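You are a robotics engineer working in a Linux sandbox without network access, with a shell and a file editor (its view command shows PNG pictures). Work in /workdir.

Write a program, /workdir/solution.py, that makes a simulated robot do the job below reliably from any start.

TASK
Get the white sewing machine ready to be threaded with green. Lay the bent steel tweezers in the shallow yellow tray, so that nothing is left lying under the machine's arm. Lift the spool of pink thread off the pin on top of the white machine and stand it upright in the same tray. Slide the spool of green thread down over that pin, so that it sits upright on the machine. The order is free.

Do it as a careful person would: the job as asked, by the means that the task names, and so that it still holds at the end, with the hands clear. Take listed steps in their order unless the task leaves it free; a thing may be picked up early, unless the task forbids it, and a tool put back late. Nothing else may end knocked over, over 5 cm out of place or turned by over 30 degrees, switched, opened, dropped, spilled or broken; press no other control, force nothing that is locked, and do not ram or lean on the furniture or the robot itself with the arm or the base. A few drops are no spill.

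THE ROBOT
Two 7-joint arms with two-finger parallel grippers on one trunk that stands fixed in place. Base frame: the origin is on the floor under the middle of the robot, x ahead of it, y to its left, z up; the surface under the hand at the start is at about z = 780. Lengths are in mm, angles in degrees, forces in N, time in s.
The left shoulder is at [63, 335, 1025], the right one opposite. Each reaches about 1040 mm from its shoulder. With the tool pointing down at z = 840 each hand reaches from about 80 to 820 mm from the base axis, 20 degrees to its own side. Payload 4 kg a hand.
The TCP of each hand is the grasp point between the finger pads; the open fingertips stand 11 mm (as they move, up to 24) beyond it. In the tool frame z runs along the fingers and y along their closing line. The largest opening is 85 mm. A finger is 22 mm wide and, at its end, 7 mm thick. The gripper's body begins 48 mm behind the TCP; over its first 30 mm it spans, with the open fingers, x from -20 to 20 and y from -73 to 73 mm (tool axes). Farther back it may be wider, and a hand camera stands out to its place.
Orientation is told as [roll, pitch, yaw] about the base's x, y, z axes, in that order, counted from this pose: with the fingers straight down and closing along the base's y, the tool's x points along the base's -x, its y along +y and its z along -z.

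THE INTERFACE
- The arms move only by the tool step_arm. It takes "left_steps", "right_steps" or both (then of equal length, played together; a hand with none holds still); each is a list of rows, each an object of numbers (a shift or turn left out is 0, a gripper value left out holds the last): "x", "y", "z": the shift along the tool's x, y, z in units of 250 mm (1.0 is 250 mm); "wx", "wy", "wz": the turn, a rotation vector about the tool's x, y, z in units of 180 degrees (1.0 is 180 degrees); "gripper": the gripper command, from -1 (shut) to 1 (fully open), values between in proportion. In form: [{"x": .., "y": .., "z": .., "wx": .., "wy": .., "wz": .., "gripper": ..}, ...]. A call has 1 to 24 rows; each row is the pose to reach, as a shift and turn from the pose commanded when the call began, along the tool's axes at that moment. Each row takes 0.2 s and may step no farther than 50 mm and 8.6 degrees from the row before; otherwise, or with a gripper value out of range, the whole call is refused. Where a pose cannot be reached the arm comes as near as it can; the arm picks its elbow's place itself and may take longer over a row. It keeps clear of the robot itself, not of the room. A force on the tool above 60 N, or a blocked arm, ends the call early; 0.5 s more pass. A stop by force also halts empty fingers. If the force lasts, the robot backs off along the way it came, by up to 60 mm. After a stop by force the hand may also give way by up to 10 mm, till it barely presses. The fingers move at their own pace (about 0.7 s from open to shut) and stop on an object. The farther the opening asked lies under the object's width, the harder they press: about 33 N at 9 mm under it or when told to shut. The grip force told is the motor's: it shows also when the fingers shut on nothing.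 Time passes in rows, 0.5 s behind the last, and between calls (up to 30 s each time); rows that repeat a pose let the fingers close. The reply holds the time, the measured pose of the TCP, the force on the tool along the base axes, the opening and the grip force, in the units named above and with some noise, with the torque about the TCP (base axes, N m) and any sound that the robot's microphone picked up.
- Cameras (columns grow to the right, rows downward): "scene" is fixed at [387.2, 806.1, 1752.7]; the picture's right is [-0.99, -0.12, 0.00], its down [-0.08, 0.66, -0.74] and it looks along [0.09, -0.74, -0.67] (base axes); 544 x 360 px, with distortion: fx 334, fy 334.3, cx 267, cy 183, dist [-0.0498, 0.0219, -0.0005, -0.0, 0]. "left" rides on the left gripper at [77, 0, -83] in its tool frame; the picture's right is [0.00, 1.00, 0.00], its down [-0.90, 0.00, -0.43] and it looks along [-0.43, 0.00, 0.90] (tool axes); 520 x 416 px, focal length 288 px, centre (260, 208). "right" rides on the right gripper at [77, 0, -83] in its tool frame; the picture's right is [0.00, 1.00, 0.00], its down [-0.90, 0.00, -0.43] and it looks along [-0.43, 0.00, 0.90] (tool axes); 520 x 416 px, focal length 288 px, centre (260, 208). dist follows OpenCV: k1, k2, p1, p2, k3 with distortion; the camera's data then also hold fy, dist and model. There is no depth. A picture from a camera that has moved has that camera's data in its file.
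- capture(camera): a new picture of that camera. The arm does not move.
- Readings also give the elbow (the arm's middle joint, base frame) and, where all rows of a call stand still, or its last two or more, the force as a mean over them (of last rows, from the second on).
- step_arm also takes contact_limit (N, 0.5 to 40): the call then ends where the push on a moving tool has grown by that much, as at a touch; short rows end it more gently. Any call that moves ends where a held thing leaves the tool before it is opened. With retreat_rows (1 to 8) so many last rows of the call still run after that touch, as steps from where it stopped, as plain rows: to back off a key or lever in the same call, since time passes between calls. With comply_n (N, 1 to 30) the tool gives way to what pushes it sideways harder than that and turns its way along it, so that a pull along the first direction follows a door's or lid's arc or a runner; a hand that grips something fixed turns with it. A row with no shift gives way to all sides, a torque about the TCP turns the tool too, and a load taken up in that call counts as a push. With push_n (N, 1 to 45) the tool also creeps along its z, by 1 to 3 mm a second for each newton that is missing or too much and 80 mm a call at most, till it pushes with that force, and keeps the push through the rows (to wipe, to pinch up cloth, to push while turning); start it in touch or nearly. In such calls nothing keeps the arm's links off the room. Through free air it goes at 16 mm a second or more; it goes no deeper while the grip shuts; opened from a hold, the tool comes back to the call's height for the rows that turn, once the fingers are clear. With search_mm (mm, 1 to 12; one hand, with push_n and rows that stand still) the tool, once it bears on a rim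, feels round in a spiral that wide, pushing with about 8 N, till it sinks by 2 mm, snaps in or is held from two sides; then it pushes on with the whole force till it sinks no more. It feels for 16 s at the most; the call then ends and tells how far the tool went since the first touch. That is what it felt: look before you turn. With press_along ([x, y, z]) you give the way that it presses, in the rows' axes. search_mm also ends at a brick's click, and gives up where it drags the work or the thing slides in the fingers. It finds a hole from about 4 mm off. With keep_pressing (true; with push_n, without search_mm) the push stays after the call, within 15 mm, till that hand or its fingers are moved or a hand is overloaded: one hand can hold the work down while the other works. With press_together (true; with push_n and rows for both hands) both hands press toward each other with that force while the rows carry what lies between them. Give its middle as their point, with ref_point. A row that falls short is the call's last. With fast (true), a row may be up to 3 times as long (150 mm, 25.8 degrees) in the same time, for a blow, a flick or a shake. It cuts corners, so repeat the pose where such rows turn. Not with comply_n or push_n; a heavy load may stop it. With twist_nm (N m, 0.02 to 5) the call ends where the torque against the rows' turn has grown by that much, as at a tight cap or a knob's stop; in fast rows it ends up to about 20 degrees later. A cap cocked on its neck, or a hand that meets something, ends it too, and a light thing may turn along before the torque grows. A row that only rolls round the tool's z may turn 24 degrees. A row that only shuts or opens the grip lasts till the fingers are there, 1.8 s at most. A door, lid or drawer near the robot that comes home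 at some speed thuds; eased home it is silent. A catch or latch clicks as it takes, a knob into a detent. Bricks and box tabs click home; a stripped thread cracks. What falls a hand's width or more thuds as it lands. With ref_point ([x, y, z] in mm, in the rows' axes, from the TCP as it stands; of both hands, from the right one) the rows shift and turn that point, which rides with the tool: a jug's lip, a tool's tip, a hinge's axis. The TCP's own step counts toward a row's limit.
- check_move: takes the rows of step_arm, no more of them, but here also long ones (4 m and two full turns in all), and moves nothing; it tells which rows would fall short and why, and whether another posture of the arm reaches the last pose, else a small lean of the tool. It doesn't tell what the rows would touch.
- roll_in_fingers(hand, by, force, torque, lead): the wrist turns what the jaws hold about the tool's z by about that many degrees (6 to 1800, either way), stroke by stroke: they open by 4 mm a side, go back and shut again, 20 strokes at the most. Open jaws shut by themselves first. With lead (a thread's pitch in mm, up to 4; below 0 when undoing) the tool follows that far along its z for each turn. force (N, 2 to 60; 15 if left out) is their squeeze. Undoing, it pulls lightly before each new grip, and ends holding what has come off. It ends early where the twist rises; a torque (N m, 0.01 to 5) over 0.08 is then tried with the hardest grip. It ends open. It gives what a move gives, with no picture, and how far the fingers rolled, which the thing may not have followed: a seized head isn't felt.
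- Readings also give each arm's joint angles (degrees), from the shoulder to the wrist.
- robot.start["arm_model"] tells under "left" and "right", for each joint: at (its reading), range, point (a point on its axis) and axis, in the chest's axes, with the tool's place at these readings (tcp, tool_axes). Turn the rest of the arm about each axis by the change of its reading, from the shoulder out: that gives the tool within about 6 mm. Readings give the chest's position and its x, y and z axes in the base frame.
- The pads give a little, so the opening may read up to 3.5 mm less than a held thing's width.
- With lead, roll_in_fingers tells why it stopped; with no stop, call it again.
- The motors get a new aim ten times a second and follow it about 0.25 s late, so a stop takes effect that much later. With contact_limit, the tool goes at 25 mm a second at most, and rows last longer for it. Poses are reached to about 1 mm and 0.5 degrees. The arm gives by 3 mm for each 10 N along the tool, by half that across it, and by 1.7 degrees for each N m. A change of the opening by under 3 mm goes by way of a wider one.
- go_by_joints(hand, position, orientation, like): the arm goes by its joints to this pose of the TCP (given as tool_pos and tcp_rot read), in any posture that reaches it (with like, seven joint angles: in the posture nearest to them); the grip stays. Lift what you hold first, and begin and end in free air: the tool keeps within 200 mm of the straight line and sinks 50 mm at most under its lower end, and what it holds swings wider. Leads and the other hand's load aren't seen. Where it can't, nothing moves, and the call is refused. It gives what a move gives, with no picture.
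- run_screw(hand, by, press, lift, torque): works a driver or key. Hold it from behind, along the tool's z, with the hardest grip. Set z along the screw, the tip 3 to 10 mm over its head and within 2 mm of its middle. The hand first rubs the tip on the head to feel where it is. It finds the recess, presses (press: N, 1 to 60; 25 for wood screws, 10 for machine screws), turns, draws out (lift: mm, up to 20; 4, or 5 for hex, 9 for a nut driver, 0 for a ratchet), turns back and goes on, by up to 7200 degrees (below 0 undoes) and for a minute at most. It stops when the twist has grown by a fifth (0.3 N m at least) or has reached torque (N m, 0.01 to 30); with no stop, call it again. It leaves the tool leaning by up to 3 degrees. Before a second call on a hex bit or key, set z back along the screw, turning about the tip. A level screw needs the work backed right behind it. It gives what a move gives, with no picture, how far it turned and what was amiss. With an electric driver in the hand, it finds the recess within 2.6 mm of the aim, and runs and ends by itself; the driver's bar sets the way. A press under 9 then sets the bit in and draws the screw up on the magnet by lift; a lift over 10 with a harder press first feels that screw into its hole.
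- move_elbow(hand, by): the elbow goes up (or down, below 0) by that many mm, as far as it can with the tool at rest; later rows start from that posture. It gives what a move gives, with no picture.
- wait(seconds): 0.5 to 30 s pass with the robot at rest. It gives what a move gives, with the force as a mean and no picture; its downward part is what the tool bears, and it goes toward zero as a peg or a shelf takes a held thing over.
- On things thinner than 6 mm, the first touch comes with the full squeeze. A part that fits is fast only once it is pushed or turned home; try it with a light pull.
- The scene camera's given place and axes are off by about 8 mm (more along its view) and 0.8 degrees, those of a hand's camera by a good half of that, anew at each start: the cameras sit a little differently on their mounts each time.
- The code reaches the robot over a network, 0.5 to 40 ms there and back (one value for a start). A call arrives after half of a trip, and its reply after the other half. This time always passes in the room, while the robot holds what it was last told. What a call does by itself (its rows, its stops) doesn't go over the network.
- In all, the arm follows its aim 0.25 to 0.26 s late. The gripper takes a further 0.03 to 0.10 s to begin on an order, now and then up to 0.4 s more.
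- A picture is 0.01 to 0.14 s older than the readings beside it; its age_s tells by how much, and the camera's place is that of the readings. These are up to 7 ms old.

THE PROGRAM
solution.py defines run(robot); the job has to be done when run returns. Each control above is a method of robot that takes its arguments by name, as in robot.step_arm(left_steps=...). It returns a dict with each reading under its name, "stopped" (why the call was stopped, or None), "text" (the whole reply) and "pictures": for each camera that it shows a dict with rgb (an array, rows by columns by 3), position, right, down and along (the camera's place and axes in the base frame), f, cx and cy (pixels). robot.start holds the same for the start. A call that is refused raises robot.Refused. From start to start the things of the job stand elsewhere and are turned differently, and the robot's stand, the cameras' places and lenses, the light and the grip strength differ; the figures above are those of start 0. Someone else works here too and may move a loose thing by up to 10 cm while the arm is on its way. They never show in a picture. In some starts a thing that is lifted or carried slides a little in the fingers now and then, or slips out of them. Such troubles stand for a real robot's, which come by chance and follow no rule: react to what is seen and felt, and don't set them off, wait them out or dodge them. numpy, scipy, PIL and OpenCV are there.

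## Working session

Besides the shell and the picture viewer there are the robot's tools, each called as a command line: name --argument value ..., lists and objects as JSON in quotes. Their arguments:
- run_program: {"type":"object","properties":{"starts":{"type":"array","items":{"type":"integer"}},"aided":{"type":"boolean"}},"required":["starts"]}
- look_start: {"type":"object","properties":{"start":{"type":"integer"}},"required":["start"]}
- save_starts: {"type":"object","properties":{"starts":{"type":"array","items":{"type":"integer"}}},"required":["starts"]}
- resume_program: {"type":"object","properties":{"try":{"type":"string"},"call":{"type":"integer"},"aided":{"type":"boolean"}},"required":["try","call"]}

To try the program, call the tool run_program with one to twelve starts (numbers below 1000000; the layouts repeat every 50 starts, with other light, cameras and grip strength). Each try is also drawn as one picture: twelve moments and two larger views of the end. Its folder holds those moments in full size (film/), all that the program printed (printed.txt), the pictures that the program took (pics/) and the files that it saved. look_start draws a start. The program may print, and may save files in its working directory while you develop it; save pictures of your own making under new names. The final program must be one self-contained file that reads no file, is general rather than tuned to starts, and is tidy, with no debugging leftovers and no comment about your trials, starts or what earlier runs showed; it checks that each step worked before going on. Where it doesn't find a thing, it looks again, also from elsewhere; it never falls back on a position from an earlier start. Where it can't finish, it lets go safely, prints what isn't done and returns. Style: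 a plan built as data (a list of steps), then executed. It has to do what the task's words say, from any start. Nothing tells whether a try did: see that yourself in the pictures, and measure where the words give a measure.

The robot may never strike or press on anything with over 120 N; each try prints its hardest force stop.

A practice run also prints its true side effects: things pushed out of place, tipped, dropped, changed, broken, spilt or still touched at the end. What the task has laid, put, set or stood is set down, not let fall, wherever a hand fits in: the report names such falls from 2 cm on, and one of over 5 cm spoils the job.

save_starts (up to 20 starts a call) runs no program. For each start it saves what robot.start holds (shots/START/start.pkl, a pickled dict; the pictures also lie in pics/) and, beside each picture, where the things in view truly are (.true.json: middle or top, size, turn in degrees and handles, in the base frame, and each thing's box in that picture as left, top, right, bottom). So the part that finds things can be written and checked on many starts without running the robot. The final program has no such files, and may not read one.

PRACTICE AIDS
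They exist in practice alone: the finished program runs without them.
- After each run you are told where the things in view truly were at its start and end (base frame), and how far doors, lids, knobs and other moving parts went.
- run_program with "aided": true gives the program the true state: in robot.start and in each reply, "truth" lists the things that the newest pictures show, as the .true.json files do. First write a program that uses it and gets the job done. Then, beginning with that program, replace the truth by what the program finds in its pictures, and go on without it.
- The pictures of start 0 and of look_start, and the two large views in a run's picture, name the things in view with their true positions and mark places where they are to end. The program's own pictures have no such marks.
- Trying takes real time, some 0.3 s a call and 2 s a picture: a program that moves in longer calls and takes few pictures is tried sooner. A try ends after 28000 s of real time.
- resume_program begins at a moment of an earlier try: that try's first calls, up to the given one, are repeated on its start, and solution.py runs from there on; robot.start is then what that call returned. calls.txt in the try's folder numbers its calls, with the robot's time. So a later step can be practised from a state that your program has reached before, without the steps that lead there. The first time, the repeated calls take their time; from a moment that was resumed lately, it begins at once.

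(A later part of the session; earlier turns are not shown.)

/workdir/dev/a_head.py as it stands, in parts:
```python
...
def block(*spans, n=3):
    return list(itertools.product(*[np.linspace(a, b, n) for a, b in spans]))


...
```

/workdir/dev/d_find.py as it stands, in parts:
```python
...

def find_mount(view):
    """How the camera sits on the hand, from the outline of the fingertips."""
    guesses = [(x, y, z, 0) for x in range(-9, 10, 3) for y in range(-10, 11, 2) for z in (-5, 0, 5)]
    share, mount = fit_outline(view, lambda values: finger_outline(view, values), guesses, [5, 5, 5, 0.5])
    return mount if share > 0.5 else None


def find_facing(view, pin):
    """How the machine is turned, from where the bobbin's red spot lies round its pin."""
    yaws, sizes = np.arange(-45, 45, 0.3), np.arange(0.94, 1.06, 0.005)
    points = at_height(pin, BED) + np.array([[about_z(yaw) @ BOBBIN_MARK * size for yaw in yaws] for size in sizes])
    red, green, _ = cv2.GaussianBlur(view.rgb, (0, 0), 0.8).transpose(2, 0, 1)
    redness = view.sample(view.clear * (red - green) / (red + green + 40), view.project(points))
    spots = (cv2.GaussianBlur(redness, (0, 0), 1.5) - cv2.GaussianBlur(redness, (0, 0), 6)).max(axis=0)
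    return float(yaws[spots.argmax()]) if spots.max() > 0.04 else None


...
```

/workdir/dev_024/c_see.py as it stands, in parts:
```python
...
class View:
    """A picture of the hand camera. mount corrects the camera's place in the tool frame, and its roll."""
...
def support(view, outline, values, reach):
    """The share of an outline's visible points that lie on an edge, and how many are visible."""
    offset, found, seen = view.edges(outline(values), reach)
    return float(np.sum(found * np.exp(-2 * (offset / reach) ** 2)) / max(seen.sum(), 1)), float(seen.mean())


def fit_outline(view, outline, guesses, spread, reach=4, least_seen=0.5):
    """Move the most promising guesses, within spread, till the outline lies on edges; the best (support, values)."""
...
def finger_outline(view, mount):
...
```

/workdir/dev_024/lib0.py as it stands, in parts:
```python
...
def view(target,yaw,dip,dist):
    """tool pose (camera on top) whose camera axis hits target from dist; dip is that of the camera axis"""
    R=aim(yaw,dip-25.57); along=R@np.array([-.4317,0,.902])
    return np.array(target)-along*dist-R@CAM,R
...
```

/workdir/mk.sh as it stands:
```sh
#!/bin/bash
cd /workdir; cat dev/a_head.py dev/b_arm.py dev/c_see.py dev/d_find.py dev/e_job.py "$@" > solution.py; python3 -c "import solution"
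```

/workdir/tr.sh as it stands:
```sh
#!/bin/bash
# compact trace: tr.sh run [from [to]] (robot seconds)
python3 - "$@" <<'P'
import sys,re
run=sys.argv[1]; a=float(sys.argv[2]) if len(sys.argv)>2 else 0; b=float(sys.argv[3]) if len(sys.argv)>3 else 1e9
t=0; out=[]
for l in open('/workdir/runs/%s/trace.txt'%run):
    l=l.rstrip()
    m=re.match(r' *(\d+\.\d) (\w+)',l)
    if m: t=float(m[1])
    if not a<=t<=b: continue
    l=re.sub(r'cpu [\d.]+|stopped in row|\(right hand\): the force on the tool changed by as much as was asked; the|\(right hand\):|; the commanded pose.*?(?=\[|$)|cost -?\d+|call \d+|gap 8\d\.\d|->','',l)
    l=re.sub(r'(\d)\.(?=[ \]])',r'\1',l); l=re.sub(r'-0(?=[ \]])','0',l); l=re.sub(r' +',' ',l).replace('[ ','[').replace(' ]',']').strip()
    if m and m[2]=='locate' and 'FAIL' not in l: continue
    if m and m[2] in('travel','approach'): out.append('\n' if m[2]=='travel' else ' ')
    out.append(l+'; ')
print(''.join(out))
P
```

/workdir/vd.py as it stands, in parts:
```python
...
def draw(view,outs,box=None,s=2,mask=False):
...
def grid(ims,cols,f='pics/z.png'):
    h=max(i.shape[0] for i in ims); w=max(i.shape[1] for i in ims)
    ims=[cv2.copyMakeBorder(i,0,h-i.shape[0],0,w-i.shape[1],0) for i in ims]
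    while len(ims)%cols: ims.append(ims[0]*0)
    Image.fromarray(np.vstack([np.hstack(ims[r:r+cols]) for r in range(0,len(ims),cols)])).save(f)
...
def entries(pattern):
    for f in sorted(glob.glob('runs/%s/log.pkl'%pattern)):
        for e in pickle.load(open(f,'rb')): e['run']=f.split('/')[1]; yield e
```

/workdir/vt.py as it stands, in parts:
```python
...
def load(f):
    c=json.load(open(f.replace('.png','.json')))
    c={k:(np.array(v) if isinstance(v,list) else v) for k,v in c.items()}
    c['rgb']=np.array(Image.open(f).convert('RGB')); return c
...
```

```bash
cd /workdir && python3 - <<'P'
f='dev/d_find.py'; s=open(f).read()
s=s.replace("""    guesses = [(x, y, z, 0) for x in range(-9, 10, 3) for y in range(-10, 11, 2) for z in (-5, 0, 5)]
""","""    shifts = block((-15, 15), (-15, 15), (-27, 27), n=13) @ (view.given_axes.T @ view.tool_rot)
    guesses = np.c_[shifts, np.zeros(len(shifts))]
""")
open(f,'w').write(s)
P
cat > tv13.py <<'P'
from vd import *
import sys,time
R=[]
for f in sorted(glob.glob('shots/*/start.pkl'))[int(sys.argv[1])::2]:
    st=pickle.load(open(f,'rb'))
    for side in('right','left'):
        p=st['pictures'][side]; v=View(p,st[side+'_finger_gap'],np.zeros(4)); t=time.process_time()
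        shifts = block((-15, 15), (-15, 15), (-27, 27), n=13) @ (v.given_axes.T @ v.tool_rot)
        share,m=fit_outline(v, lambda values: finger_outline(v, values), np.c_[shifts, np.zeros(len(shifts))], [5, 5, 5, 0.5])
        c=m[:3]@(v.given_axes.T @ v.tool_rot).T
        R.append((f.split('/')[1],side,share,*c,m[3],p['f'],time.process_time()-t,sorted(p)))
pickle.dump(R,open('mounts%s.pkl'%sys.argv[1],'wb'))
P
(OMP_NUM_THREADS=1 python3 tv13.py 0 & OMP_NUM_THREADS=1 python3 tv13.py 1; wait); python3 - <<'P'
import pickle,numpy as np
np.set_printoptions(precision=2,suppress=True,linewidth=170)
R=sum([pickle.load(open('/workdir/mounts%d.pkl'%k,'rb')) for k in(0,1)],[])
A=np.array([r[2:9] for r in R]); print(len(A)); print('mean',A.mean(0)); print('std',A.std(0)); print('min',A.min(0)); print('max',A.max(0)); print({tuple(r[9]) for r in R})
for r in sorted(R,key=lambda r:r[2])[:8]: print(r[:2],np.array(r[2:8]))
print()
for r in sorted([r for r in R if r[1]=='right'],key=lambda r:-np.linalg.norm(r[3:6]))[:12]: print(r[:2],np.array(r[2:8]))
P
```

```text
220
mean [  0.84  -0.23  -0.14   0.31   0.03 287.5    3.04]
std [0.09 2.74 3.01 5.46 0.31 0.   0.63]
min [  0.44  -9.76 -12.29 -26.24  -1.79 287.5    2.43]
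max [  0.97   6.38   5.76  14.05   0.87 287.5    4.7 ]
{('age_s', 'along', 'cx', 'cy', 'down', 'f', 'position', 'rgb', 'right')}
('27', 'right') [  0.44  -1.24   2.53   3.78  -0.58 287.5 ]
('154', 'right') [  0.45  -3.41  -0.35 -10.76  -0.22 287.5 ]
('11', 'right') [  0.46  -2.58  -0.21   8.44   0.21 287.5 ]
('64', 'right') [  0.56  -9.76 -12.29 -26.24   0.17 287.5 ]
('54', 'right') [  0.58   0.22  -0.42  12.64   0.22 287.5 ]
('158', 'left') [  0.59  -2.13  -3.04  11.85   0.17 287.5 ]
('12', 'left') [  0.63  -3.56   4.71  -3.89  -0.28 287.5 ]
('61', 'right') [  0.69  -2.33  -1.91  -3.46  -0.46 287.5 ]

('64', 'right') [  0.56  -9.76 -12.29 -26.24   0.17 287.5 ]
('29', 'right') [  0.94   0.75   5.23  14.05   0.59 287.5 ]
('56', 'right') [  0.87   4.71   5.54  11.48  -0.37 287.5 ]
('116', 'right') [  0.7    4.58   0.08 -12.54  -0.97 287.5 ]
('106', 'right') [  0.92  -3.9   -8.11   9.83   0.19 287.5 ]
('121', 'right') [  0.93   2.32  -3.65  12.58   0.22 287.5 ]
('117', 'right') [  0.79  -1.28   5.76  11.19  -0.19 287.5 ]
('54', 'right') [  0.58   0.22  -0.42  12.64   0.22 287.5 ]
('62', 'right') [  0.79  -7.04  -8.01  -6.1   -0.04 287.5 ]
('53', 'right') [  0.9   -6.11  -2.67   9.91   0.24 287.5 ]
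('75', 'right') [  0.95   1.61  -1.59  11.27   0.06 287.5 ]
('154', 'right') [  0.45  -3.41  -0.35 -10.76  -0.22 287.5 ]
```

```bash
cd /workdir && cat > tv14.py <<'P'
from vd import *
ims=[]
for n in (27,154,11,64,54,116):
    st=pickle.load(open(f'shots/{n}/start.pkl','rb')); v=View(st['pictures']['right'],st['right_finger_gap'],np.zeros(4))
    shifts = block((-15, 15), (-15, 15), (-27, 27), n=13) @ (v.given_axes.T @ v.tool_rot)
    share,m=fit_outline(v, lambda values: finger_outline(v, values), np.c_[shifts, np.zeros(len(shifts))], [5, 5, 5, 0.5])
    ims.append(draw(v,[finger_outline(v,m)],(0,200,520,216),1))
grid(ims,2)
for e in entries('031_*'):
    if int(e['tag'])>2: continue
    v=View(e['pic'],e['gap'],np.zeros(4))
    share,m=fit_outline(v, lambda values: finger_outline(v, values), np.c_[shifts, np.zeros(len(shifts))], [5, 5, 5, 0.5])
    print(('\n'+e['run']) if e['tag']=='0' else '','%.2f'%share,np.round(m,1),end='')
P
python3 tv14.py
```

```text
031_start12 0.77 [ 1.6  4.2 -1.6 -0.2] 0.82 [ 1.7  4.2 -1.6 -0.2] 0.77 [ 1.6  4.2 -1.6 -0.1]
031_start13 0.83 [6.  0.8 3.  0.3] 0.79 [5.9 0.9 2.9 0.4] 0.73 [6.2 0.8 2.8 0.4]
031_start19 0.79 [-2.8  0.5 -1.1  0.1] 0.84 [-2.7  0.5 -1.1  0.1] 0.69 [-2.8  0.5 -1.1  0.1]
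031_start22 0.90 [-1.2  0.7 -1.5 -0.3] 0.90 [-1.2  0.7 -1.5 -0.3] 0.77 [-1.1  0.7 -1.5 -0.3]
031_start23 0.88 [-1.4 -1.4 -6.1  0.2] 0.86 [-1.5 -1.4 -6.1  0.2] 0.78 [-1.4 -1.4 -6.1  0.3]
031_start24 0.78 [-0.6 -1.9 -5.3  1. ] 0.83 [-0.7 -3.2 -3.7 -0.3] 0.71 [-0.8 -3.3 -3.7 -0.3]
031_start25 0.85 [ 4.7  2.3  4.2 -0.1] 0.76 [ 4.7  2.2  4.2 -0.1] 0.56 [4.3 3.4 6.1 0.7]
031_start26 0.79 [-0.1  2.4  0.8  0.3] 0.86 [-0.1  2.4  0.8  0.3] 0.79 [-0.   2.4  0.8  0.3]
031_start28 0.75 [-5.4  3.6  3.2  0.3] 0.84 [-5.3  3.6  3.2  0.2] 0.79 [-5.3  3.6  3.2  0.3]
031_start29 0.95 [-10.8   0.8  10.5   0.6] 0.88 [-10.8   0.8  10.4   0.6] 0.80 [-10.7   0.8  10.4   0.6]
```

View /workdir/pics/z.png

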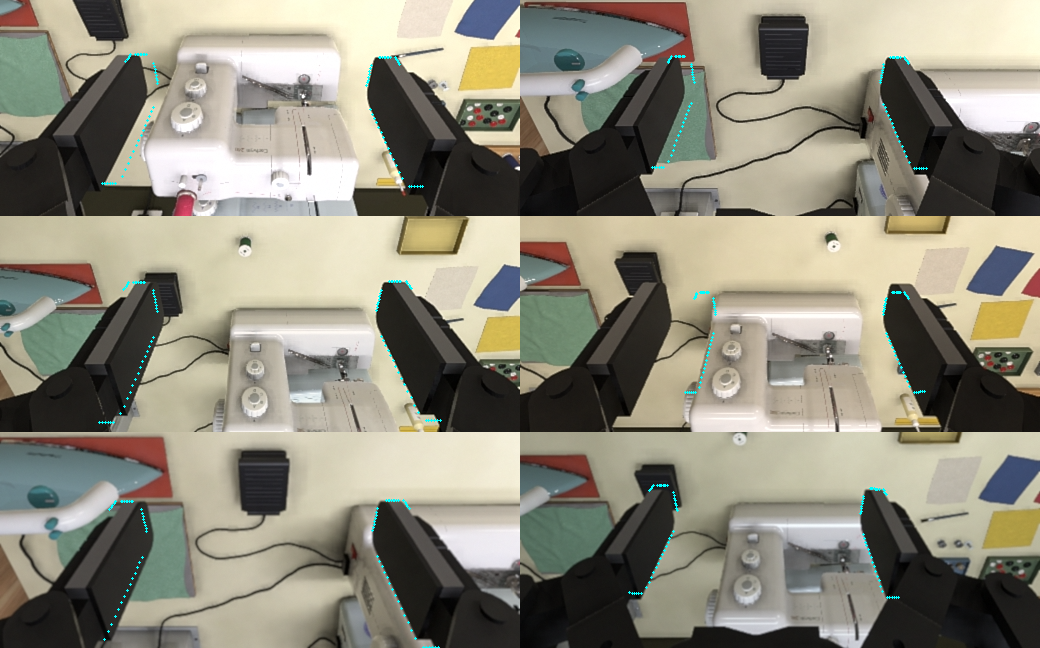

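```bash
cd /workdir && python3 - <<'P'
f='dev/d_find.py'; s=open(f).read()
a=s.index('def find_mount'); b=s.index('def find_facing')
s=s[:a]+'''def find_mount(view):
    """How the camera sits on the hand, from the outline of the fingertips: roughly first, then closely."""
    mount, outline = np.zeros(4), functools.partial(finger_outline, view)
    for across, along, count, reach in ((15, 24, 9, 12), (3, 6, 7, 4)):
        shifts = block((-across, across), (-across, across), (-along, along), n=count) @ (view.given_axes.T @ view.tool_rot)
        share, mount = fit_outline(view, outline, mount + np.c_[shifts, np.zeros(len(shifts))], [5, 5, 5, 0.5], reach)
    return mount if share > 0.6 else None


'''+s[b:]
open(f,'w').write(s)
s=open('tv13.py').read()
a=s.index('        shifts = block'); b=s.index('        c=m[:3]')
s=s[:a]+'''        m=find_mount(v); m=np.zeros(4) if m is None else m; share=support(v,lambda x:finger_outline(v,x),m,2)[0]
'''+s[b:]
open('tv13.py','w').write(s)
P
cp mounts0.pkl mountsA0.pkl; cp mounts1.pkl mountsA1.pkl
cat > tv15.py <<'P'
import pickle,numpy as np
np.set_printoptions(precision=2,suppress=True,linewidth=170)
R=sum([pickle.load(open('/workdir/mounts%d.pkl'%k,'rb')) for k in(0,1)],[]); O=sum([pickle.load(open('/workdir/mountsA%d.pkl'%k,'rb')) for k in(0,1)],[])
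A=np.array([r[2:9] for r in R]); print(len(A)); print('mean',A.mean(0)); print('std',A.std(0)); print('min',A.min(0)); print('max',A.max(0))
for r,o in zip(R,O):
    if r[2]<.7 or np.abs(np.subtract(r[3:7],o[3:7])).max()>.5: print(r[:2],np.array(r[2:7]),'old',np.array(o[2:7]))
P
(OMP_NUM_THREADS=1 python3 tv13.py 0 & OMP_NUM_THREADS=1 python3 tv13.py 1; wait); python3 tv15.py
```

```text
220
mean [  0.85  -0.16  -0.09   0.48   0.04 287.5    2.08]
std [0.06 2.69 2.91 5.06 0.3  0.   0.45]
min [  0.69  -8.55  -8.11 -11.11  -0.96 287.5    1.43]
max [  0.97   6.39   5.76  14.04   0.94 287.5    3.02]
('116', 'right') [  0.69   5.87  -0.4  -10.65   0.16] old [  0.7    4.58   0.08 -12.54  -0.97]
('12', 'left') [ 0.77 -4.    5.04 -2.52 -0.21] old [ 0.63 -3.56  4.71 -3.89 -0.28]
('154', 'right') [ 0.83 -1.09  0.81 -4.18 -0.  ] old [  0.45  -3.41  -0.35 -10.76  -0.22]
('158', 'left') [ 0.91 -0.77 -3.88  8.32  0.27] old [ 0.59 -2.13 -3.04 11.85  0.17]
('27', 'right') [ 0.87  0.85  3.68  9.67 -0.56] old [ 0.44 -1.24  2.53  3.78 -0.58]
('54', 'right') [ 0.85 -1.03 -1.1   9.25  0.14] old [ 0.58  0.22 -0.42 12.64  0.22]
('61', 'right') [ 0.69 -2.35 -1.9  -3.55 -0.44] old [ 0.69 -2.33 -1.91 -3.46 -0.46]
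('65', 'right') [ 0.73  4.14  0.64  3.53 -0.35] old [ 0.72  2.51  1.46  1.26 -1.79]
('78', 'right') [ 0.73  0.27  0.8  -3.19 -0.71] old [ 0.71  1.27  0.28 -2.23  0.23]
('11', 'right') [ 0.78 -3.84 -0.86  5.18  0.19] old [ 0.46 -2.58 -0.21  8.44  0.21]
('64', 'right') [ 0.82  0.97 -1.39  4.63  0.01] old [  0.56  -9.76 -12.29 -26.24   0.17]
```

```bash
cd /workdir; cat > tv16.py <<'P'
from vd import *
R={}
M={r[0]:r for k in(0,1) for r in pickle.load(open('mounts%d.pkl'%k,'rb')) if r[1]=='right'}
for f in glob.glob('shots/*/start.pkl'):
    n=f.split('/')[1]; im=pickle.load(open(f,'rb'))['pictures']['right']['rgb'].astype(np.float32)
    top=im[20:230].reshape(-1,3); g=top[:,1]; sel=top[(g>np.percentile(g,55))&(g<np.percentile(g,90))]; m=np.median(sel,0)
    gray=im.mean(2); noise=np.median(np.abs(gray-cv2.medianBlur(gray,3))[20:230]+0)+np.mean(np.minimum(np.abs(gray-cv2.GaussianBlur(gray,(0,0),1))[20:230],3))
    sharp=np.percentile(np.abs(np.diff(gray[280:340],axis=1)),99.5)/m[1]
    R[int(n)]=(m[1],m[0]/m[1],m[2]/m[1],noise,sharp,M[n][5],np.hypot(*M[n][3:5]))
K=np.array(list(R)); A=np.array(list(R.values()))
for j,name in enumerate(('bright','R/G','B/G','noise','sharp','along','across')):
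    o=np.argsort(A[:,j]); print(name,'low',[(int(K[i]),round(float(A[i,j]),2)) for i in o[:4]],'high',[(int(K[i]),round(float(A[i,j]),2)) for i in o[::-1][:4]],'med %.2f'%np.median(A[:,j]))
P
python3 tv16.py; ./mk.sh dev/x_log.py
```

```text
bright low [(113, 97.0), (163, 122.0), (13, 127.0), (63, 130.0)] high [(155, 254.0), (23, 250.0), (101, 247.0), (67, 246.0)] med 211.00
R/G low [(65, 0.84), (77, 0.93), (0, 0.98), (127, 0.98)] high [(7, 1.12), (17, 1.11), (59, 1.09), (15, 1.09)] med 1.03
B/G low [(7, 0.82), (114, 0.83), (64, 0.84), (75, 0.85)] high [(65, 1.02), (13, 0.96), (63, 0.95), (58, 0.94)] med 0.89
noise low [(54, 0.85), (107, 0.91), (157, 0.91), (104, 0.92)] high [(111, 1.59), (19, 1.57), (23, 1.21), (62, 1.2)] med 1.06
sharp low [(8, 0.22), (54, 0.22), (77, 0.22), (52, 0.24)] high [(113, 0.82), (163, 0.71), (6, 0.7), (111, 0.66)] med 0.37
along low [(116, -10.65), (8, -8.19), (111, -7.77), (108, -7.76)] high [(29, 14.04), (121, 12.57), (56, 11.48), (75, 11.28)] med 0.10
across low [(159, 0.27), (155, 0.29), (1, 0.33), (167, 0.35)] high [(62, 10.66), (106, 9.0), (125, 7.83), (56, 7.25)] med 3.33
```

run_program --starts '[29,113,155,65,77,111,54,62,116,106,114,121]' --aided true

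```text
start 29: the program ran to its end; ended at 354 s after 144 calls; force stops 0; side effects: none; picture: runs/036_start29/film.png
truly, at the start (base frame, mm): bent tweezers middle [668.0, -125.0, 865.0], turned 62.0 degrees; empty parts tray top [370.0, 130.0, 782.0], turned -90.0 degrees; thread spool middle [702.0, -255.0, 1093.0], turned 96.0 degrees; thread spool middle [259.0, -213.0, 801.0], turned -16.0 degrees; front machine spool pin top [702.0, -255.0, 1071.0], turned -90.0 degrees; denim swatch middle [523.0, 356.0, 781.0]; front machine stitch dial middle [596.0, -258.0, 1010.0], turned to 0.0 degrees (shut 0.0, open 180.0); calico swatch middle [524.0, 217.0, 780.0]; empty parts tray middle [370.0, 130.0, 789.0], turned -90.0 degrees; front machine bobbin winder middle [656.0, -228.0, 1076.0], slid to 0.0 (shut 0.0, open 10.0); cotton swatch middle [533.0, 497.0, 780.0]; front machine tension dial middle [658.0, -112.0, 1073.0], turned to 80.0 degrees (shut 0.0, open 200.0); front machine stitch length dial middle [596.0, -258.0, 944.0], turned to 40.0 degrees (shut 0.0, open 120.0); lint brush middle [630.0, 221.0, 784.0], turned -78.0 degrees
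truly, at the end (base frame, mm): bent tweezers middle [367.0, 127.0, 787.0], turned 124.0 degrees; empty parts tray top [366.0, 128.0, 782.0], turned -90.0 degrees; thread spool middle [379.0, 159.0, 804.0], turned -173.0 degrees; thread spool middle [703.0, -254.0, 1093.0], turned -95.0 degrees; front machine spool pin top [702.0, -255.0, 1071.0], turned -90.0 degrees; front machine tension dial middle [658.0, -112.0, 1073.0], turned to 80.0 degrees (shut 0.0, open 200.0); front machine bobbin winder middle [656.0, -228.0, 1076.0], slid to 0.0 (shut 0.0, open 10.0); front machine stitch dial middle [596.0, -258.0, 1010.0], turned to 0.0 degrees (shut 0.0, open 180.0); front machine stitch length dial middle [596.0, -258.0, 944.0], turned to 40.0 degrees (shut 0.0, open 120.0); front machine handwheel middle [666.0, -327.0, 1000.0], turned to -0.0 degrees (shut 0.0, open 360.0)
truly, parts that move: front machine stitch dial turns from 0 (shut) to 180 (open) degrees: 0 at the start, 0 to 0 on the way, 0 at the end; front machine bobbin winder slides from 0 (shut) to 10 (open) mm: 0 at the start, 0 to 0 on the way, 0 at the end; front machine tension dial turns from 0 (shut) to 200 (open) degrees: 80 at the start, 80 to 80 on the way, 80 at the end; front machine stitch length dial turns from 0 (shut) to 120 (open) degrees: 40 at the start, 40 to 40 on the way, 40 at the end; front machine handwheel turns from 0 (shut) to 360 (open) degrees: -0 at the start, -0 to -0 on the way, -0 at the end; front machine reverse lever slides from 0 (shut) to 13 (open) mm: -0 at the start, -0 to -0 on the way, -0 at the end; tweezers leg turns from 0 (shut) to 3 (open) degrees: -0 at the start, -0 to 3.1 on the way, -0 at the end; front machine needle bar slides from 0 (shut) to 32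 (open) mm: 0 at the start, 0 to 0 on the way, 0 at the end
The job is done.

start 113: the program ran to its end; ended at 366 s after 149 calls; force stops 0; side effects: none; picture: runs/036_start113/film.png
truly, at the start (base frame, mm): bent tweezers middle [968.0, -25.0, 865.0], turned 62.0 degrees; empty parts tray top [670.0, 230.0, 782.0], turned -90.0 degrees; thread spool middle [1002.0, -155.0, 1093.0], turned 96.0 degrees; thread spool middle [655.0, -27.0, 801.0], turned -92.0 degrees; front machine spool pin top [1002.0, -155.0, 1071.0], turned -90.0 degrees
truly, at the end (base frame, mm): bent tweezers middle [662.0, 231.0, 787.0], turned 56.0 degrees; empty parts tray top [664.0, 236.0, 782.0], turned -90.0 degrees; thread spool middle [649.0, 267.0, 804.0], turned 137.0 degrees; thread spool middle [1002.0, -155.0, 1093.0], turned -124.0 degrees; front machine spool pin top [1002.0, -155.0, 1071.0], turned -90.0 degrees
truly, parts that move: front machine stitch dial turns from 0 (shut) to 180 (open) degrees: 0 at the start, 0 to 0 on the way, 0 at the end; front machine bobbin winder slides from 0 (shut) to 10 (open) mm: 0 at the start, 0 to 0 on the way, 0 at the end; front machine tension dial turns from 0 (shut) to 200 (open) degrees: 80 at the start, 80 to 80 on the way, 80 at the end; front machine stitch length dial turns from 0 (shut) to 120 (open) degrees: 40 at the start, 40 to 40 on the way, 40 at the end; front machine handwheel turns from 0 (shut) to 360 (open) degrees: -0 at the start, -0 to -0 on the way, -0 at the end; front machine reverse lever slides from 0 (shut) to 13 (open) mm: -0 at the start, -0 to -0 on the way, -0 at the end; tweezers leg turns from 0 (shut) to 3 (open) degrees: -0 at the start, -0 to 3.1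 on the way, -0 at the end; front machine threader grip turns from 0 (shut) to 10 (open) degrees: -0 at the start, -0 to -0 on the way, -0 at the end
Trying to lay the tweezers in the tray: the fingers lost the tweezers.
Trying to lay the tweezers in the tray: the fingers lost the tweezers.
The job is done.

start 155: the program ran to its end; ended at 296 s after 122 calls; force stops 0; side effects: none; picture: runs/036_start155/film.png
truly, at the start (base frame, mm): bent tweezers middle [768.0, -26.0, 865.0], turned 62.0 degrees; empty parts tray top [470.0, 230.0, 782.0], turned -90.0 degrees; thread spool middle [802.0, -155.0, 1093.0], turned 96.0 degrees; thread spool middle [541.0, -174.0, 801.0], turned 33.0 degrees; front machine spool pin top [802.0, -155.0, 1071.0], turned -90.0 degrees; front machine stitch dial middle [696.0, -158.0, 1010.0], turned to 0.0 degrees (shut 0.0, open 180.0)
truly, at the end (base frame, mm): bent tweezers middle [474.0, 232.0, 787.0], turned 57.0 degrees; empty parts tray top [470.0, 230.0, 782.0], turned -90.0 degrees; thread spool middle [487.0, 197.0, 804.0], turned 126.0 degrees; thread spool middle [801.0, -156.0, 1093.0], turned -9.0 degrees; front machine spool pin top [802.0, -155.0, 1071.0], turned -90.0 degrees; front machine stitch dial middle [696.0, -158.0, 1010.0], turned to 0.0 degrees (shut 0.0, open 180.0); front machine bobbin winder middle [756.0, -128.0, 1076.0], slid to 0.0 (shut 0.0, open 10.0)
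truly, parts that move: front machine stitch dial turns from 0 (shut) to 180 (open) degrees: 0 at the start, 0 to 0 on the way, 0 at the end; front machine bobbin winder slides from 0 (shut) to 10 (open) mm: 0 at the start, 0 to 0 on the way, 0 at the end; front machine stitch length dial turns from 0 (shut) to 120 (open) degrees: 40 at the start, 40 to 40 on the way, 40 at the end; front machine tension dial turns from 0 (shut) to 200 (open) degrees: 80 at the start, 80 to 80 on the way, 80 at the end; front machine handwheel turns from 0 (shut) to 360 (open) degrees: -0 at the start, -0 to -0 on the way, 0 at the end; front machine take-up lever slides from 0 (shut) to 46 (open) mm: 0 at the start, 0 to 0 on the way, 0 at the end; front machine reverse lever slides from 0 (shut) to 13 (open) mm: -0 at the start, -0 to -0 on the way, -0 at the end; tweezers leg turns from 0 (shut) to 3 (open) degrees: -0 at the start, -0 to 3.1 on the way, -0 at the end
Trying to slide the green spool over the pin: something is in the way.
The job is done.

start 65: the program ran to its end; ended at 650 s after 346 calls; force stops 0; side effects: none; picture: runs/036_start65/film.png
truly, at the start (base frame, mm): bent tweezers middle [818.0, -76.0, 865.0], turned 62.0 degrees; empty parts tray top [520.0, 180.0, 782.0], turned -90.0 degrees; thread spool middle [852.0, -205.0, 1093.0], turned 96.0 degrees; thread spool middle [488.0, -109.0, 801.0], turned -148.0 degrees; front machine spool pin top [852.0, -205.0, 1071.0], turned -90.0 degrees
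truly, at the end (base frame, mm): bent tweezers middle [818.0, -76.0, 865.0], turned 62.0 degrees; empty parts tray top [520.0, 180.0, 782.0], turned -90.0 degrees; thread spool middle [852.0, -205.0, 1093.0], turned 96.0 degrees; thread spool middle [488.0, -109.0, 801.0], turned -148.0 degrees; front machine spool pin top [852.0, -205.0, 1071.0], turned -90.0 degrees
truly, parts that move: front machine stitch dial turns from 0 (shut) to 180 (open) degrees: 0 at the start, 0 to 0 on the way, 0 at the end; front machine bobbin winder slides from 0 (shut) to 10 (open) mm: 0 at the start, 0 to 0 on the way, 0 at the end; front machine stitch length dial turns from 0 (shut) to 120 (open) degrees: 40 at the start, 40 to 40 on the way, 40 at the end; front machine tension dial turns from 0 (shut) to 200 (open) degrees: 80 at the start, 80 to 80 on the way, 80 at the end; front machine handwheel turns from 0 (shut) to 360 (open) degrees: -0 at the start, -0 to -0 on the way, -0 at the end; front machine reverse lever slides from 0 (shut) to 13 (open) mm: -0 at the start, -0 to -0 on the way, -0 at the end; tweezers leg turns from 0 (shut) to 3 (open) degrees: -0 at the start, -0 to -0 on the way, -0 at the end; front machine power switch turns from 0 (shut) to 24 (open) degrees: -0 at the start, -0 to -0 on the way, -0 at the end
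Trying to find the machine, the tray and the spools: there is no sight of the tray.
Trying to find the machine, the tray and the spools: there is no sight of the tray.
Trying to find the machine, the tray and the spools: there is no sight of the tray.
Trying to find the machine, the tray and the spools: there is no sight of the tray.
Trying to find the machine, the tray and the spools: there is no sight of the tray.
Not done: lay the tweezers in the tray; stand the pink spool in the tray; slide the green spool over the pin.

start 77: the program ran to its end; ended at 286 s after 121 calls; force stops 0; side effects: none; picture: runs/036_start77/film.png
truly, at the start (base frame, mm): bent tweezers middle [718.0, -76.0, 865.0], turned 62.0 degrees; empty parts tray top [420.0, 180.0, 782.0], turned -90.0 degrees; thread spool middle [752.0, -205.0, 1093.0], turned 96.0 degrees; thread spool middle [265.0, 141.0, 801.0], turned 90.0 degrees; front machine spool pin top [752.0, -205.0, 1071.0], turned -90.0 degrees; front machine stitch dial middle [646.0, -208.0, 1010.0], turned to 0.0 degrees (shut 0.0, open 180.0); front machine bobbin winder middle [706.0, -178.0, 1076.0], slid to 0.0 (shut 0.0, open 10.0); front machine tension dial middle [708.0, -62.0, 1073.0], turned to 80.0 degrees (shut 0.0, open 200.0); front machine stitch length dial middle [646.0, -208.0, 944.0], turned to 40.0 degrees (shut 0.0, open 120.0)
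truly, at the end (base frame, mm): bent tweezers middle [423.0, 181.0, 787.0], turned 57.0 degrees; empty parts tray top [420.0, 180.0, 782.0], turned -90.0 degrees; thread spool middle [407.0, 216.0, 804.0], turned -178.0 degrees; thread spool middle [751.0, -206.0, 1093.0], turned 2.0 degrees; front machine spool pin top [752.0, -205.0, 1071.0], turned -90.0 degrees; front machine bobbin winder middle [706.0, -178.0, 1076.0], slid to 0.0 (shut 0.0, open 10.0); front machine stitch dial middle [646.0, -208.0, 1010.0], turned to 0.0 degrees (shut 0.0, open 180.0); front machine tension dial middle [708.0, -62.0, 1073.0], turned to 80.0 degrees (shut 0.0, open 200.0); front machine stitch length dial middle [646.0, -208.0, 944.0], turned to 40.0 degrees (shut 0.0, open 120.0)
truly, parts that move: front machine stitch dial turns from 0 (shut) to 180 (open) degrees: 0 at the start, 0 to 0 on the way, 0 at the end; front machine bobbin winder slides from 0 (shut) to 10 (open) mm: 0 at the start, 0 to 0 on the way, 0 at the end; front machine tension dial turns from 0 (shut) to 200 (open) degrees: 80 at the start, 80 to 80 on the way, 80 at the end; front machine stitch length dial turns from 0 (shut) to 120 (open) degrees: 40 at the start, 40 to 40 on the way, 40 at the end; front machine handwheel turns from 0 (shut) to 360 (open) degrees: -0 at the start, -0 to -0 on the way, 0 at the end; front machine reverse lever slides from 0 (shut) to 13 (open) mm: -0 at the start, -0 to -0 on the way, -0 at the end; tweezers leg turns from 0 (shut) to 3 (open) degrees: -0 at the start, -0 to 3.1 on the way, -0 at the end; front machine bobbin cover slides from 0 (shut) to 32 (open) mm: 0 at the start, 0 to 0 on the way, 0 at the end
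Trying to slide the green spool over the pin: something is in the way.
The job is done.

start 111: the program ran to its end; ended at 271 s after 113 calls; force stops 0; side effects: none; picture: runs/036_start111/film.png
truly, at the start (base frame, mm): bent tweezers middle [868.0, -26.0, 865.0], turned 62.0 degrees; empty parts tray top [570.0, 230.0, 782.0], turned -90.0 degrees; thread spool middle [902.0, -155.0, 1093.0], turned 96.0 degrees; thread spool middle [588.0, -179.0, 801.0], turned -135.0 degrees; front machine spool pin top [902.0, -155.0, 1071.0], turned -90.0 degrees
truly, at the end (base frame, mm): bent tweezers middle [573.0, 232.0, 787.0], turned 57.0 degrees; empty parts tray top [570.0, 230.0, 782.0], turned -90.0 degrees; thread spool middle [902.0, -155.0, 1093.0], turned 176.0 degrees; front machine spool pin top [902.0, -155.0, 1071.0], turned -90.0 degrees
truly, parts that move: front machine stitch dial turns from 0 (shut) to 180 (open) degrees: 0 at the start, 0 to 0 on the way, 0 at the end; front machine bobbin winder slides from 0 (shut) to 10 (open) mm: 0 at the start, 0 to 0 on the way, 0 at the end; front machine stitch length dial turns from 0 (shut) to 120 (open) degrees: 40 at the start, 40 to 40 on the way, 40 at the end; front machine tension dial turns from 0 (shut) to 200 (open) degrees: 80 at the start, 80 to 80 on the way, 80 at the end; front machine handwheel turns from 0 (shut) to 360 (open) degrees: -0 at the start, -0 to -0 on the way, 0 at the end; front machine reverse lever slides from 0 (shut) to 13 (open) mm: -0 at the start, -0 to -0 on the way, -0 at the end; tweezers leg turns from 0 (shut) to 3 (open) degrees: -0 at the start, -0 to 3.1 on the way, -0 at the end; front machine presser foot slides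 from 0 (shut) to 9 (open) mm: -0 at the start, -0 to -0 on the way, -0 at the end
The job is done.

start 54: the program ran to its end; ended at 281 s after 115 calls; force stops 0; side effects: none; picture: runs/036_start54/film.png
truly, at the start (base frame, mm): bent tweezers middle [718.0, 25.0, 865.0], turned 62.0 degrees; empty parts tray top [420.0, 280.0, 782.0], turned -90.0 degrees; thread spool middle [752.0, -105.0, 1093.0], turned 96.0 degrees; thread spool middle [416.0, 146.0, 801.0], turned -130.0 degrees; front machine spool pin top [752.0, -105.0, 1071.0], turned -90.0 degrees; front machine stitch dial middle [646.0, -108.0, 1010.0], turned to 0.0 degrees (shut 0.0, open 180.0); sewing pedal middle [571.0, -330.0, 810.0], turned to -0.0 degrees (shut 0.0, open 10.0); front machine handwheel middle [716.0, -177.0, 1000.0], turned to -0.0 degrees (shut 0.0, open 360.0); foot control middle [580.0, -330.0, 791.0], turned -90.0 degrees; front machine stitch length dial middle [646.0, -108.0, 944.0], turned to 40.0 degrees (shut 0.0, open 120.0); iron heat dial middle [555.0, -650.0, 865.0], turned to 0.0 degrees (shut 0.0, open 270.0)
truly, at the end (base frame, mm): bent tweezers middle [424.0, 283.0, 787.0], turned 58.0 degrees; empty parts tray top [420.0, 280.0, 782.0], turned -90.0 degrees; thread spool middle [752.0, -104.0, 1093.0], turned 168.0 degrees; front machine spool pin top [752.0, -105.0, 1071.0], turned -90.0 degrees; front machine stitch dial middle [646.0, -108.0, 1010.0], turned to 0.0 degrees (shut 0.0, open 180.0); front machine bobbin winder middle [706.0, -78.0, 1076.0], slid to 0.0 (shut 0.0, open 10.0); front machine tension dial middle [708.0, 38.0, 1073.0], turned to 80.0 degrees (shut 0.0, open 200.0); front machine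 stitch length dial middle [646.0, -108.0, 944.0], turned to 40.0 degrees (shut 0.0, open 120.0); front machine handwheel middle [716.0, -177.0, 1000.0], turned to -0.0 degrees (shut 0.0, open 360.0)
truly, parts that move: front machine stitch dial turns from 0 (shut) to 180 (open) degrees: 0 at the start, 0 to 0 on the way, 0 at the end; sewing pedal turns from 0 (shut) to 10 (open) degrees: -0 at the start, -0 to -0 on the way, -0 at the end; front machine handwheel turns from 0 (shut) to 360 (open) degrees: -0 at the start, -0 to -0 on the way, -0 at the end; front machine stitch length dial turns from 0 (shut) to 120 (open) degrees: 40 at the start, 40 to 40 on the way, 40 at the end; iron heat dial turns from 0 (shut) to 270 (open) degrees: 0 at the start, 0 to 0 on the way, 0 at the end; front machine tension dial turns from 0 (shut) to 200 (open) degrees: 80 at the start, 80 to 80 on the way, 80 at the end; front machine bobbin winder slides from 0 (shut) to 10 (open) mm: 0 at the start, 0 to 0 on the way, 0 at the end; front machine reverse lever slides from 0 (shut) to 13 (open) mm: -0 at the start, -0 to -0 on the way, -0 at the end
The job is done.

start 62: the program ran to its end; ended at 269 s after 115 calls; force stops 0; side effects: none; picture: runs/036_start62/film.png
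truly, at the start (base frame, mm): bent tweezers middle [818.0, -26.0, 865.0], turned 62.0 degrees; empty parts tray top [520.0, 230.0, 782.0], turned -90.0 degrees; thread spool middle [852.0, -155.0, 1093.0], turned 96.0 degrees; thread spool middle [520.0, -137.0, 801.0], turned 127.0 degrees; front machine spool pin top [852.0, -155.0, 1071.0], turned -90.0 degrees
truly, at the end (base frame, mm): bent tweezers middle [530.0, 229.0, 787.0], turned 57.0 degrees; empty parts tray top [525.0, 227.0, 782.0], turned -90.0 degrees; thread spool middle [540.0, 192.0, 804.0], turned 135.0 degrees; thread spool middle [853.0, -155.0, 1093.0], turned 58.0 degrees; front machine spool pin top [852.0, -155.0, 1071.0], turned -90.0 degrees
truly, parts that move: front machine stitch dial turns from 0 (shut) to 180 (open) degrees: 0 at the start, 0 to 0 on the way, 0 at the end; front machine bobbin winder slides from 0 (shut) to 10 (open) mm: 0 at the start, 0 to 0 on the way, 0 at the end; front machine stitch length dial turns from 0 (shut) to 120 (open) degrees: 40 at the start, 40 to 40 on the way, 40 at the end; front machine tension dial turns from 0 (shut) to 200 (open) degrees: 80 at the start, 79.4 to 80 on the way, 79.4 at the end; front machine handwheel turns from 0 (shut) to 360 (open) degrees: -0 at the start, -0 to -0 on the way, -0 at the end; front machine reverse lever slides from 0 (shut) to 13 (open) mm: -0 at the start, -0 to -0 on the way, -0 at the end; tweezers leg turns from 0 (shut) to 3 (open) degrees: -0 at the start, -0 to 3.1 on the way, -0 at the end; rear machine stitch dial turns from 0 (shut) to 180 (open) degrees: 0 at the start, 0 to 0 on the way, 0 at the end
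The job is done.

start 116: the program ran to its end; ended at 316 s after 134 calls; force stops 0; side effects: none; picture: runs/036_start116/film.png
truly, at the start (base frame, mm): bent tweezers middle [768.0, -126.0, 865.0], turned 62.0 degrees; empty parts tray top [470.0, 130.0, 782.0], turned -90.0 degrees; thread spool middle [802.0, -255.0, 1093.0], turned 96.0 degrees; thread spool middle [489.0, -282.0, 801.0], turned 118.0 degrees; front machine spool pin top [802.0, -255.0, 1071.0], turned -90.0 degrees
truly, at the end (base frame, mm): bent tweezers middle [473.0, 133.0, 787.0], turned 57.0 degrees; empty parts tray top [470.0, 130.0, 782.0], turned -90.0 degrees; thread spool middle [456.0, 164.0, 804.0], turned 149.0 degrees; thread spool middle [803.0, -255.0, 1093.0], turned 57.0 degrees; front machine spool pin top [802.0, -255.0, 1071.0], turned -90.0 degrees; front machine tension dial middle [758.0, -112.0, 1073.0], turned to 80.0 degrees (shut 0.0, open 200.0); front machine stitch dial middle [696.0, -258.0, 1010.0], turned to 0.0 degrees (shut 0.0, open 180.0); front machine bobbin winder middle [756.0, -228.0, 1076.0], slid to 0.0 (shut 0.0, open 10.0)
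truly, parts that move: front machine tension dial turns from 0 (shut) to 200 (open) degrees: 80 at the start, 80 to 80 on the way, 80 at the end; front machine stitch dial turns from 0 (shut) to 180 (open) degrees: 0 at the start, 0 to 0 on the way, 0 at the end; front machine bobbin winder slides from 0 (shut) to 10 (open) mm: 0 at the start, 0 to 0 on the way, 0 at the end; front machine stitch length dial turns from 0 (shut) to 120 (open) degrees: 40 at the start, 40 to 40 on the way, 40 at the end; front machine reverse lever slides from 0 (shut) to 13 (open) mm: -0 at the start, -0 to -0 on the way, -0 at the end; front machine handwheel turns from 0 (shut) to 360 (open) degrees: -0 at the start, -0 to -0 on the way, 0 at the end; tweezers leg turns from 0 (shut) to 3 (open) degrees: -0 at the start, -0 to 3.1 on the way, -0 at the end; front machine presser foot slides from 0 (shut) to 9 (open) mm: -0 at the start, -0 to -0 on the way, -0 at the end
The job is done.

start 106: the program ran to its end; ended at 297 s after 120 calls; force stops 0; side effects: none; picture: runs/036_start106/film.png
truly, at the start (base frame, mm): bent tweezers middle [668.0, -126.0, 865.0], turned 62.0 degrees; empty parts tray top [370.0, 130.0, 782.0], turned -90.0 degrees; thread spool middle [702.0, -255.0, 1093.0], turned 96.0 degrees; thread spool middle [274.0, -88.0, 801.0], turned 149.0 degrees; front machine spool pin top [702.0, -255.0, 1071.0], turned -90.0 degrees; denim swatch middle [523.0, 356.0, 781.0]; front machine stitch dial middle [596.0, -258.0, 1010.0], turned to 0.0 degrees (shut 0.0, open 180.0); front machine bobbin winder middle [656.0, -228.0, 1076.0], slid to 0.0 (shut 0.0, open 10.0); calico swatch middle [524.0, 217.0, 780.0]; empty parts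 tray middle [370.0, 130.0, 789.0], turned -90.0 degrees; front machine tension dial middle [658.0, -112.0, 1073.0], turned to 80.0 degrees (shut 0.0, open 200.0); cotton swatch middle [533.0, 496.0, 780.0]; front machine stitch length dial middle [596.0, -258.0, 944.0], turned to 40.0 degrees (shut 0.0, open 120.0); lint brush middle [630.0, 221.0, 784.0], turned -78.0 degrees
truly, at the end (base frame, mm): bent tweezers middle [371.0, 135.0, 787.0], turned 123.0 degrees; empty parts tray top [370.0, 130.0, 782.0], turned -90.0 degrees; thread spool middle [357.0, 91.0, 804.0], turned 144.0 degrees; thread spool middle [703.0, -255.0, 1093.0], turned 69.0 degrees; front machine spool pin top [702.0, -255.0, 1071.0], turned -90.0 degrees; front machine tension dial middle [658.0, -112.0, 1073.0], turned to 80.0 degrees (shut 0.0, open 200.0); front machine bobbin winder middle [656.0, -228.0, 1076.0], slid to 0.0 (shut 0.0, open 10.0); front machine stitch dial middle [596.0, -258.0, 1010.0], turned to 0.0 degrees (shut 0.0, open 180.0); front machine stitch length dial middle [596.0, -258.0, 944.0], turned to 40.0 degrees (shut 0.0, open 120.0); front machine handwheel middle [666.0, -328.0, 1000.0], turned to 0.0 degrees (shut 0.0, open 360.0)
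truly, parts that move: front machine stitch dial turns from 0 (shut) to 180 (open) degrees: 0 at the start, 0 to 0 on the way, 0 at the end; front machine bobbin winder slides from 0 (shut) to 10 (open) mm: 0 at the start, 0 to 0 on the way, 0 at the end; front machine tension dial turns from 0 (shut) to 200 (open) degrees: 80 at the start, 80 to 80 on the way, 80 at the end; front machine stitch length dial turns from 0 (shut) to 120 (open) degrees: 40 at the start, 40 to 40 on the way, 40 at the end; front machine handwheel turns from 0 (shut) to 360 (open) degrees: -0 at the start, -0 to -0 on the way, 0 at the end; front machine reverse lever slides from 0 (shut) to 13 (open) mm: -0 at the start, -0 to -0 on the way, -0 at the end; tweezers leg turns from 0 (shut) to 3 (open) degrees: -0 at the start, -0 to 3.1 on the way, -0 at the end; front machine bobbin cover slides from 0 (shut) to 32 (open) mm: 0 at the start, 0 to 0 on the way, 0 at the end
The job is done.

start 114: the program did not end by itself; ended at 131 s after 51 calls; force stops 0; side effects: the physics blew up; spare machine is still touched; spare machine tension dial is still touched; needle thread is still touched; bobbin thread is still touched; machine cord is still touched; picture: runs/036_start114/film.png
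truly, at the start (base frame, mm): bent tweezers middle [818.0, -76.0, 865.0], turned 62.0 degrees; empty parts tray top [520.0, 180.0, 782.0], turned -90.0 degrees; thread spool middle [852.0, -205.0, 1093.0], turned 96.0 degrees; thread spool middle [581.0, -1.0, 801.0], turned 66.0 degrees; front machine spool pin top [852.0, -205.0, 1071.0], turned -90.0 degrees
truly, parts that move: front machine stitch dial turns from 0 (shut) to 180 (open) degrees: 0 at the start, 0 to 0 on the way, 0 at the end; front machine bobbin winder slides from 0 (shut) to 10 (open) mm: 0 at the start, 0 to 0 on the way, 0 at the end; front machine stitch length dial turns from 0 (shut) to 120 (open) degrees: 40 at the start, 40 to 40 on the way, 40 at the end; front machine tension dial turns from 0 (shut) to 200 (open) degrees: 80 at the start, 80 to 80 on the way, 80 at the end; front machine handwheel turns from 0 (shut) to 360 (open) degrees: -0 at the start, -0 to -0 on the way, 0 at the end; front machine reverse lever slides from 0 (shut) to 13 (open) mm: -0 at the start, -0 to -0 on the way, -0 at the end; tweezers leg turns from 0 (shut) to 3 (open) degrees: -0 at the start, -0 to 3.1 on the way, -0 at the end; front machine presser foot slides from 0 (shut) to 9 (open) mm: -0 at the start, -0 to -0 on the way, -0 at the end

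start 121: the program ran to its end; ended at 282 s after 116 calls; force stops 0; side effects: none; picture: runs/036_start121/film.png
truly, at the start (base frame, mm): bent tweezers middle [718.0, -76.0, 865.0], turned 62.0 degrees; empty parts tray top [420.0, 180.0, 782.0], turned -90.0 degrees; thread spool middle [752.0, -205.0, 1093.0], turned 96.0 degrees; thread spool middle [326.0, -211.0, 801.0], turned -1.0 degrees; front machine spool pin top [752.0, -205.0, 1071.0], turned -90.0 degrees; front machine stitch dial middle [646.0, -208.0, 1010.0], turned to 0.0 degrees (shut 0.0, open 180.0); front machine bobbin winder middle [706.0, -178.0, 1076.0], slid to 0.0 (shut 0.0, open 10.0); front machine tension dial middle [708.0, -62.0, 1073.0], turned to 80.0 degrees (shut 0.0, open 200.0)
truly, at the end (base frame, mm): bent tweezers middle [424.0, 181.0, 787.0], turned 57.0 degrees; empty parts tray top [420.0, 180.0, 782.0], turned -90.0 degrees; thread spool middle [753.0, -205.0, 1093.0], turned -85.0 degrees; front machine spool pin top [752.0, -205.0, 1071.0], turned -90.0 degrees; front machine bobbin winder middle [706.0, -178.0, 1076.0], slid to 0.0 (shut 0.0, open 10.0); front machine stitch dial middle [646.0, -208.0, 1010.0], turned to 0.0 degrees (shut 0.0, open 180.0); front machine tension dial middle [708.0, -62.0, 1073.0], turned to 80.0 degrees (shut 0.0, open 200.0); front machine stitch length dial middle [646.0, -208.0, 944.0], turned to 40.0 degrees (shut 0.0, open 120.0)
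truly, parts that move: front machine stitch dial turns from 0 (shut) to 180 (open) degrees: 0 at the start, 0 to 0 on the way, 0 at the end; front machine bobbin winder slides from 0 (shut) to 10 (open) mm: 0 at the start, 0 to 0 on the way, 0 at the end; front machine tension dial turns from 0 (shut) to 200 (open) degrees: 80 at the start, 80 to 80 on the way, 80 at the end; front machine stitch length dial turns from 0 (shut) to 120 (open) degrees: 40 at the start, 40 to 40 on the way, 40 at the end; front machine handwheel turns from 0 (shut) to 360 (open) degrees: -0 at the start, -0 to -0 on the way, 0 at the end; front machine reverse lever slides from 0 (shut) to 13 (open) mm: -0 at the start, -0 to -0 on the way, -0 at the end; tweezers leg turns from 0 (shut) to 3 (open) degrees: -0 at the start, -0 to 3.1 on the way, -0 at the end; front machine bobbin cover slides from 0 (shut) to 32 (open) mm: 0 at the start, 0 to 0 on the way, 0 at the end
The job is done.
```

```bash
cd /workdir; ./tr.sh 036_start114 70 200; tail -4 runs/036_start114/joints.txt; tail -8 runs/036_start114/calls.txt | cut -c1-260; ls runs/036_start114 runs/036_start114/film
```

```text
74.0 lower [811 -73 877] 1.2; shut tweezers gap 1.5 [-13.3 -0.6 13.4] [42 0 91]; 
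85.1 travel [463 96 912] yaw 56 dip 35; pic 6 gap 1.5 hold [-13.3 -0.6 13.4] tw err[-1 1 -1] -2; saw tr err[-1 0 0] 0;  86.1 approach tray [517 177 810] yaw 56 dip 27; stop 4 [516.5 176.9 803.8] [-0.2 -0.1 -0.2] gap 1.5; 98.3 lower [517 177 806] -2.4; 99.3 release 18; 
107.1 travel [504 124 938] yaw 74 dip 66; pic 7; saw gr err[-1 1 0] 0/0 | tr err[-1 1 0] 0 | tw err[-2 1 -1] 1 clarity 0.94; 
118.2 travel [723 -204 1156] yaw 0 dip 26; pic 8; saw pi err[1 1 -1] 0/0; 
123.4 travel [778 -204 1168] yaw 0 dip 29; pic 9; saw pi err[0 1 -1] 0/0;  124.5 approach pink spool [847 -204 1163] yaw 0 dip 29; stop 1: the simulation cannot go on[174.7 -125.8 1649.1] [-3911275.5 -30625378.5 -1962060.7] gap 5.0; 
29 85.1 [ 25.  34. -19. 126.  12. -31.   7.] [ 25.  34. -19. 126.  12. -31.   7.]
39 107.1 [ 26.  39. -22.  80.   1.  44.  32.] [ 26.  38. -23.  80.   2.  43.  32.]
43 118.2 [ 52.  20.  46. 100.   2.   4. -18.] [ 52.  20.  46. 100.   3.   4. -20.]
46 123.4 [ 37.  25.  32.  84.  -3.  15. -12.] [ 36.  25.  31.  84.  -0.  15. -14.]
44 119.2 s wait
45 119.3 s capture
46 123.4 s go_by_joints
47 124.5 s wait
48 124.5 s capture
49 126.5 s step_arm
50 130.8 s step_arm
51 131.3 s step_arm
runs/036_start114:
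calls.txt
film
film.png
joints.txt
pics
printed.txt
solution.py
trace.txt

runs/036_start114/film:
00_0s.png
01_15s.png
02_31s.png
03_42s.png
04_49s.png
05_63s.png
06_79s.png
07_85s.png
08_93s.png
09_98s.png
10_118s.png
11_124s.png
```

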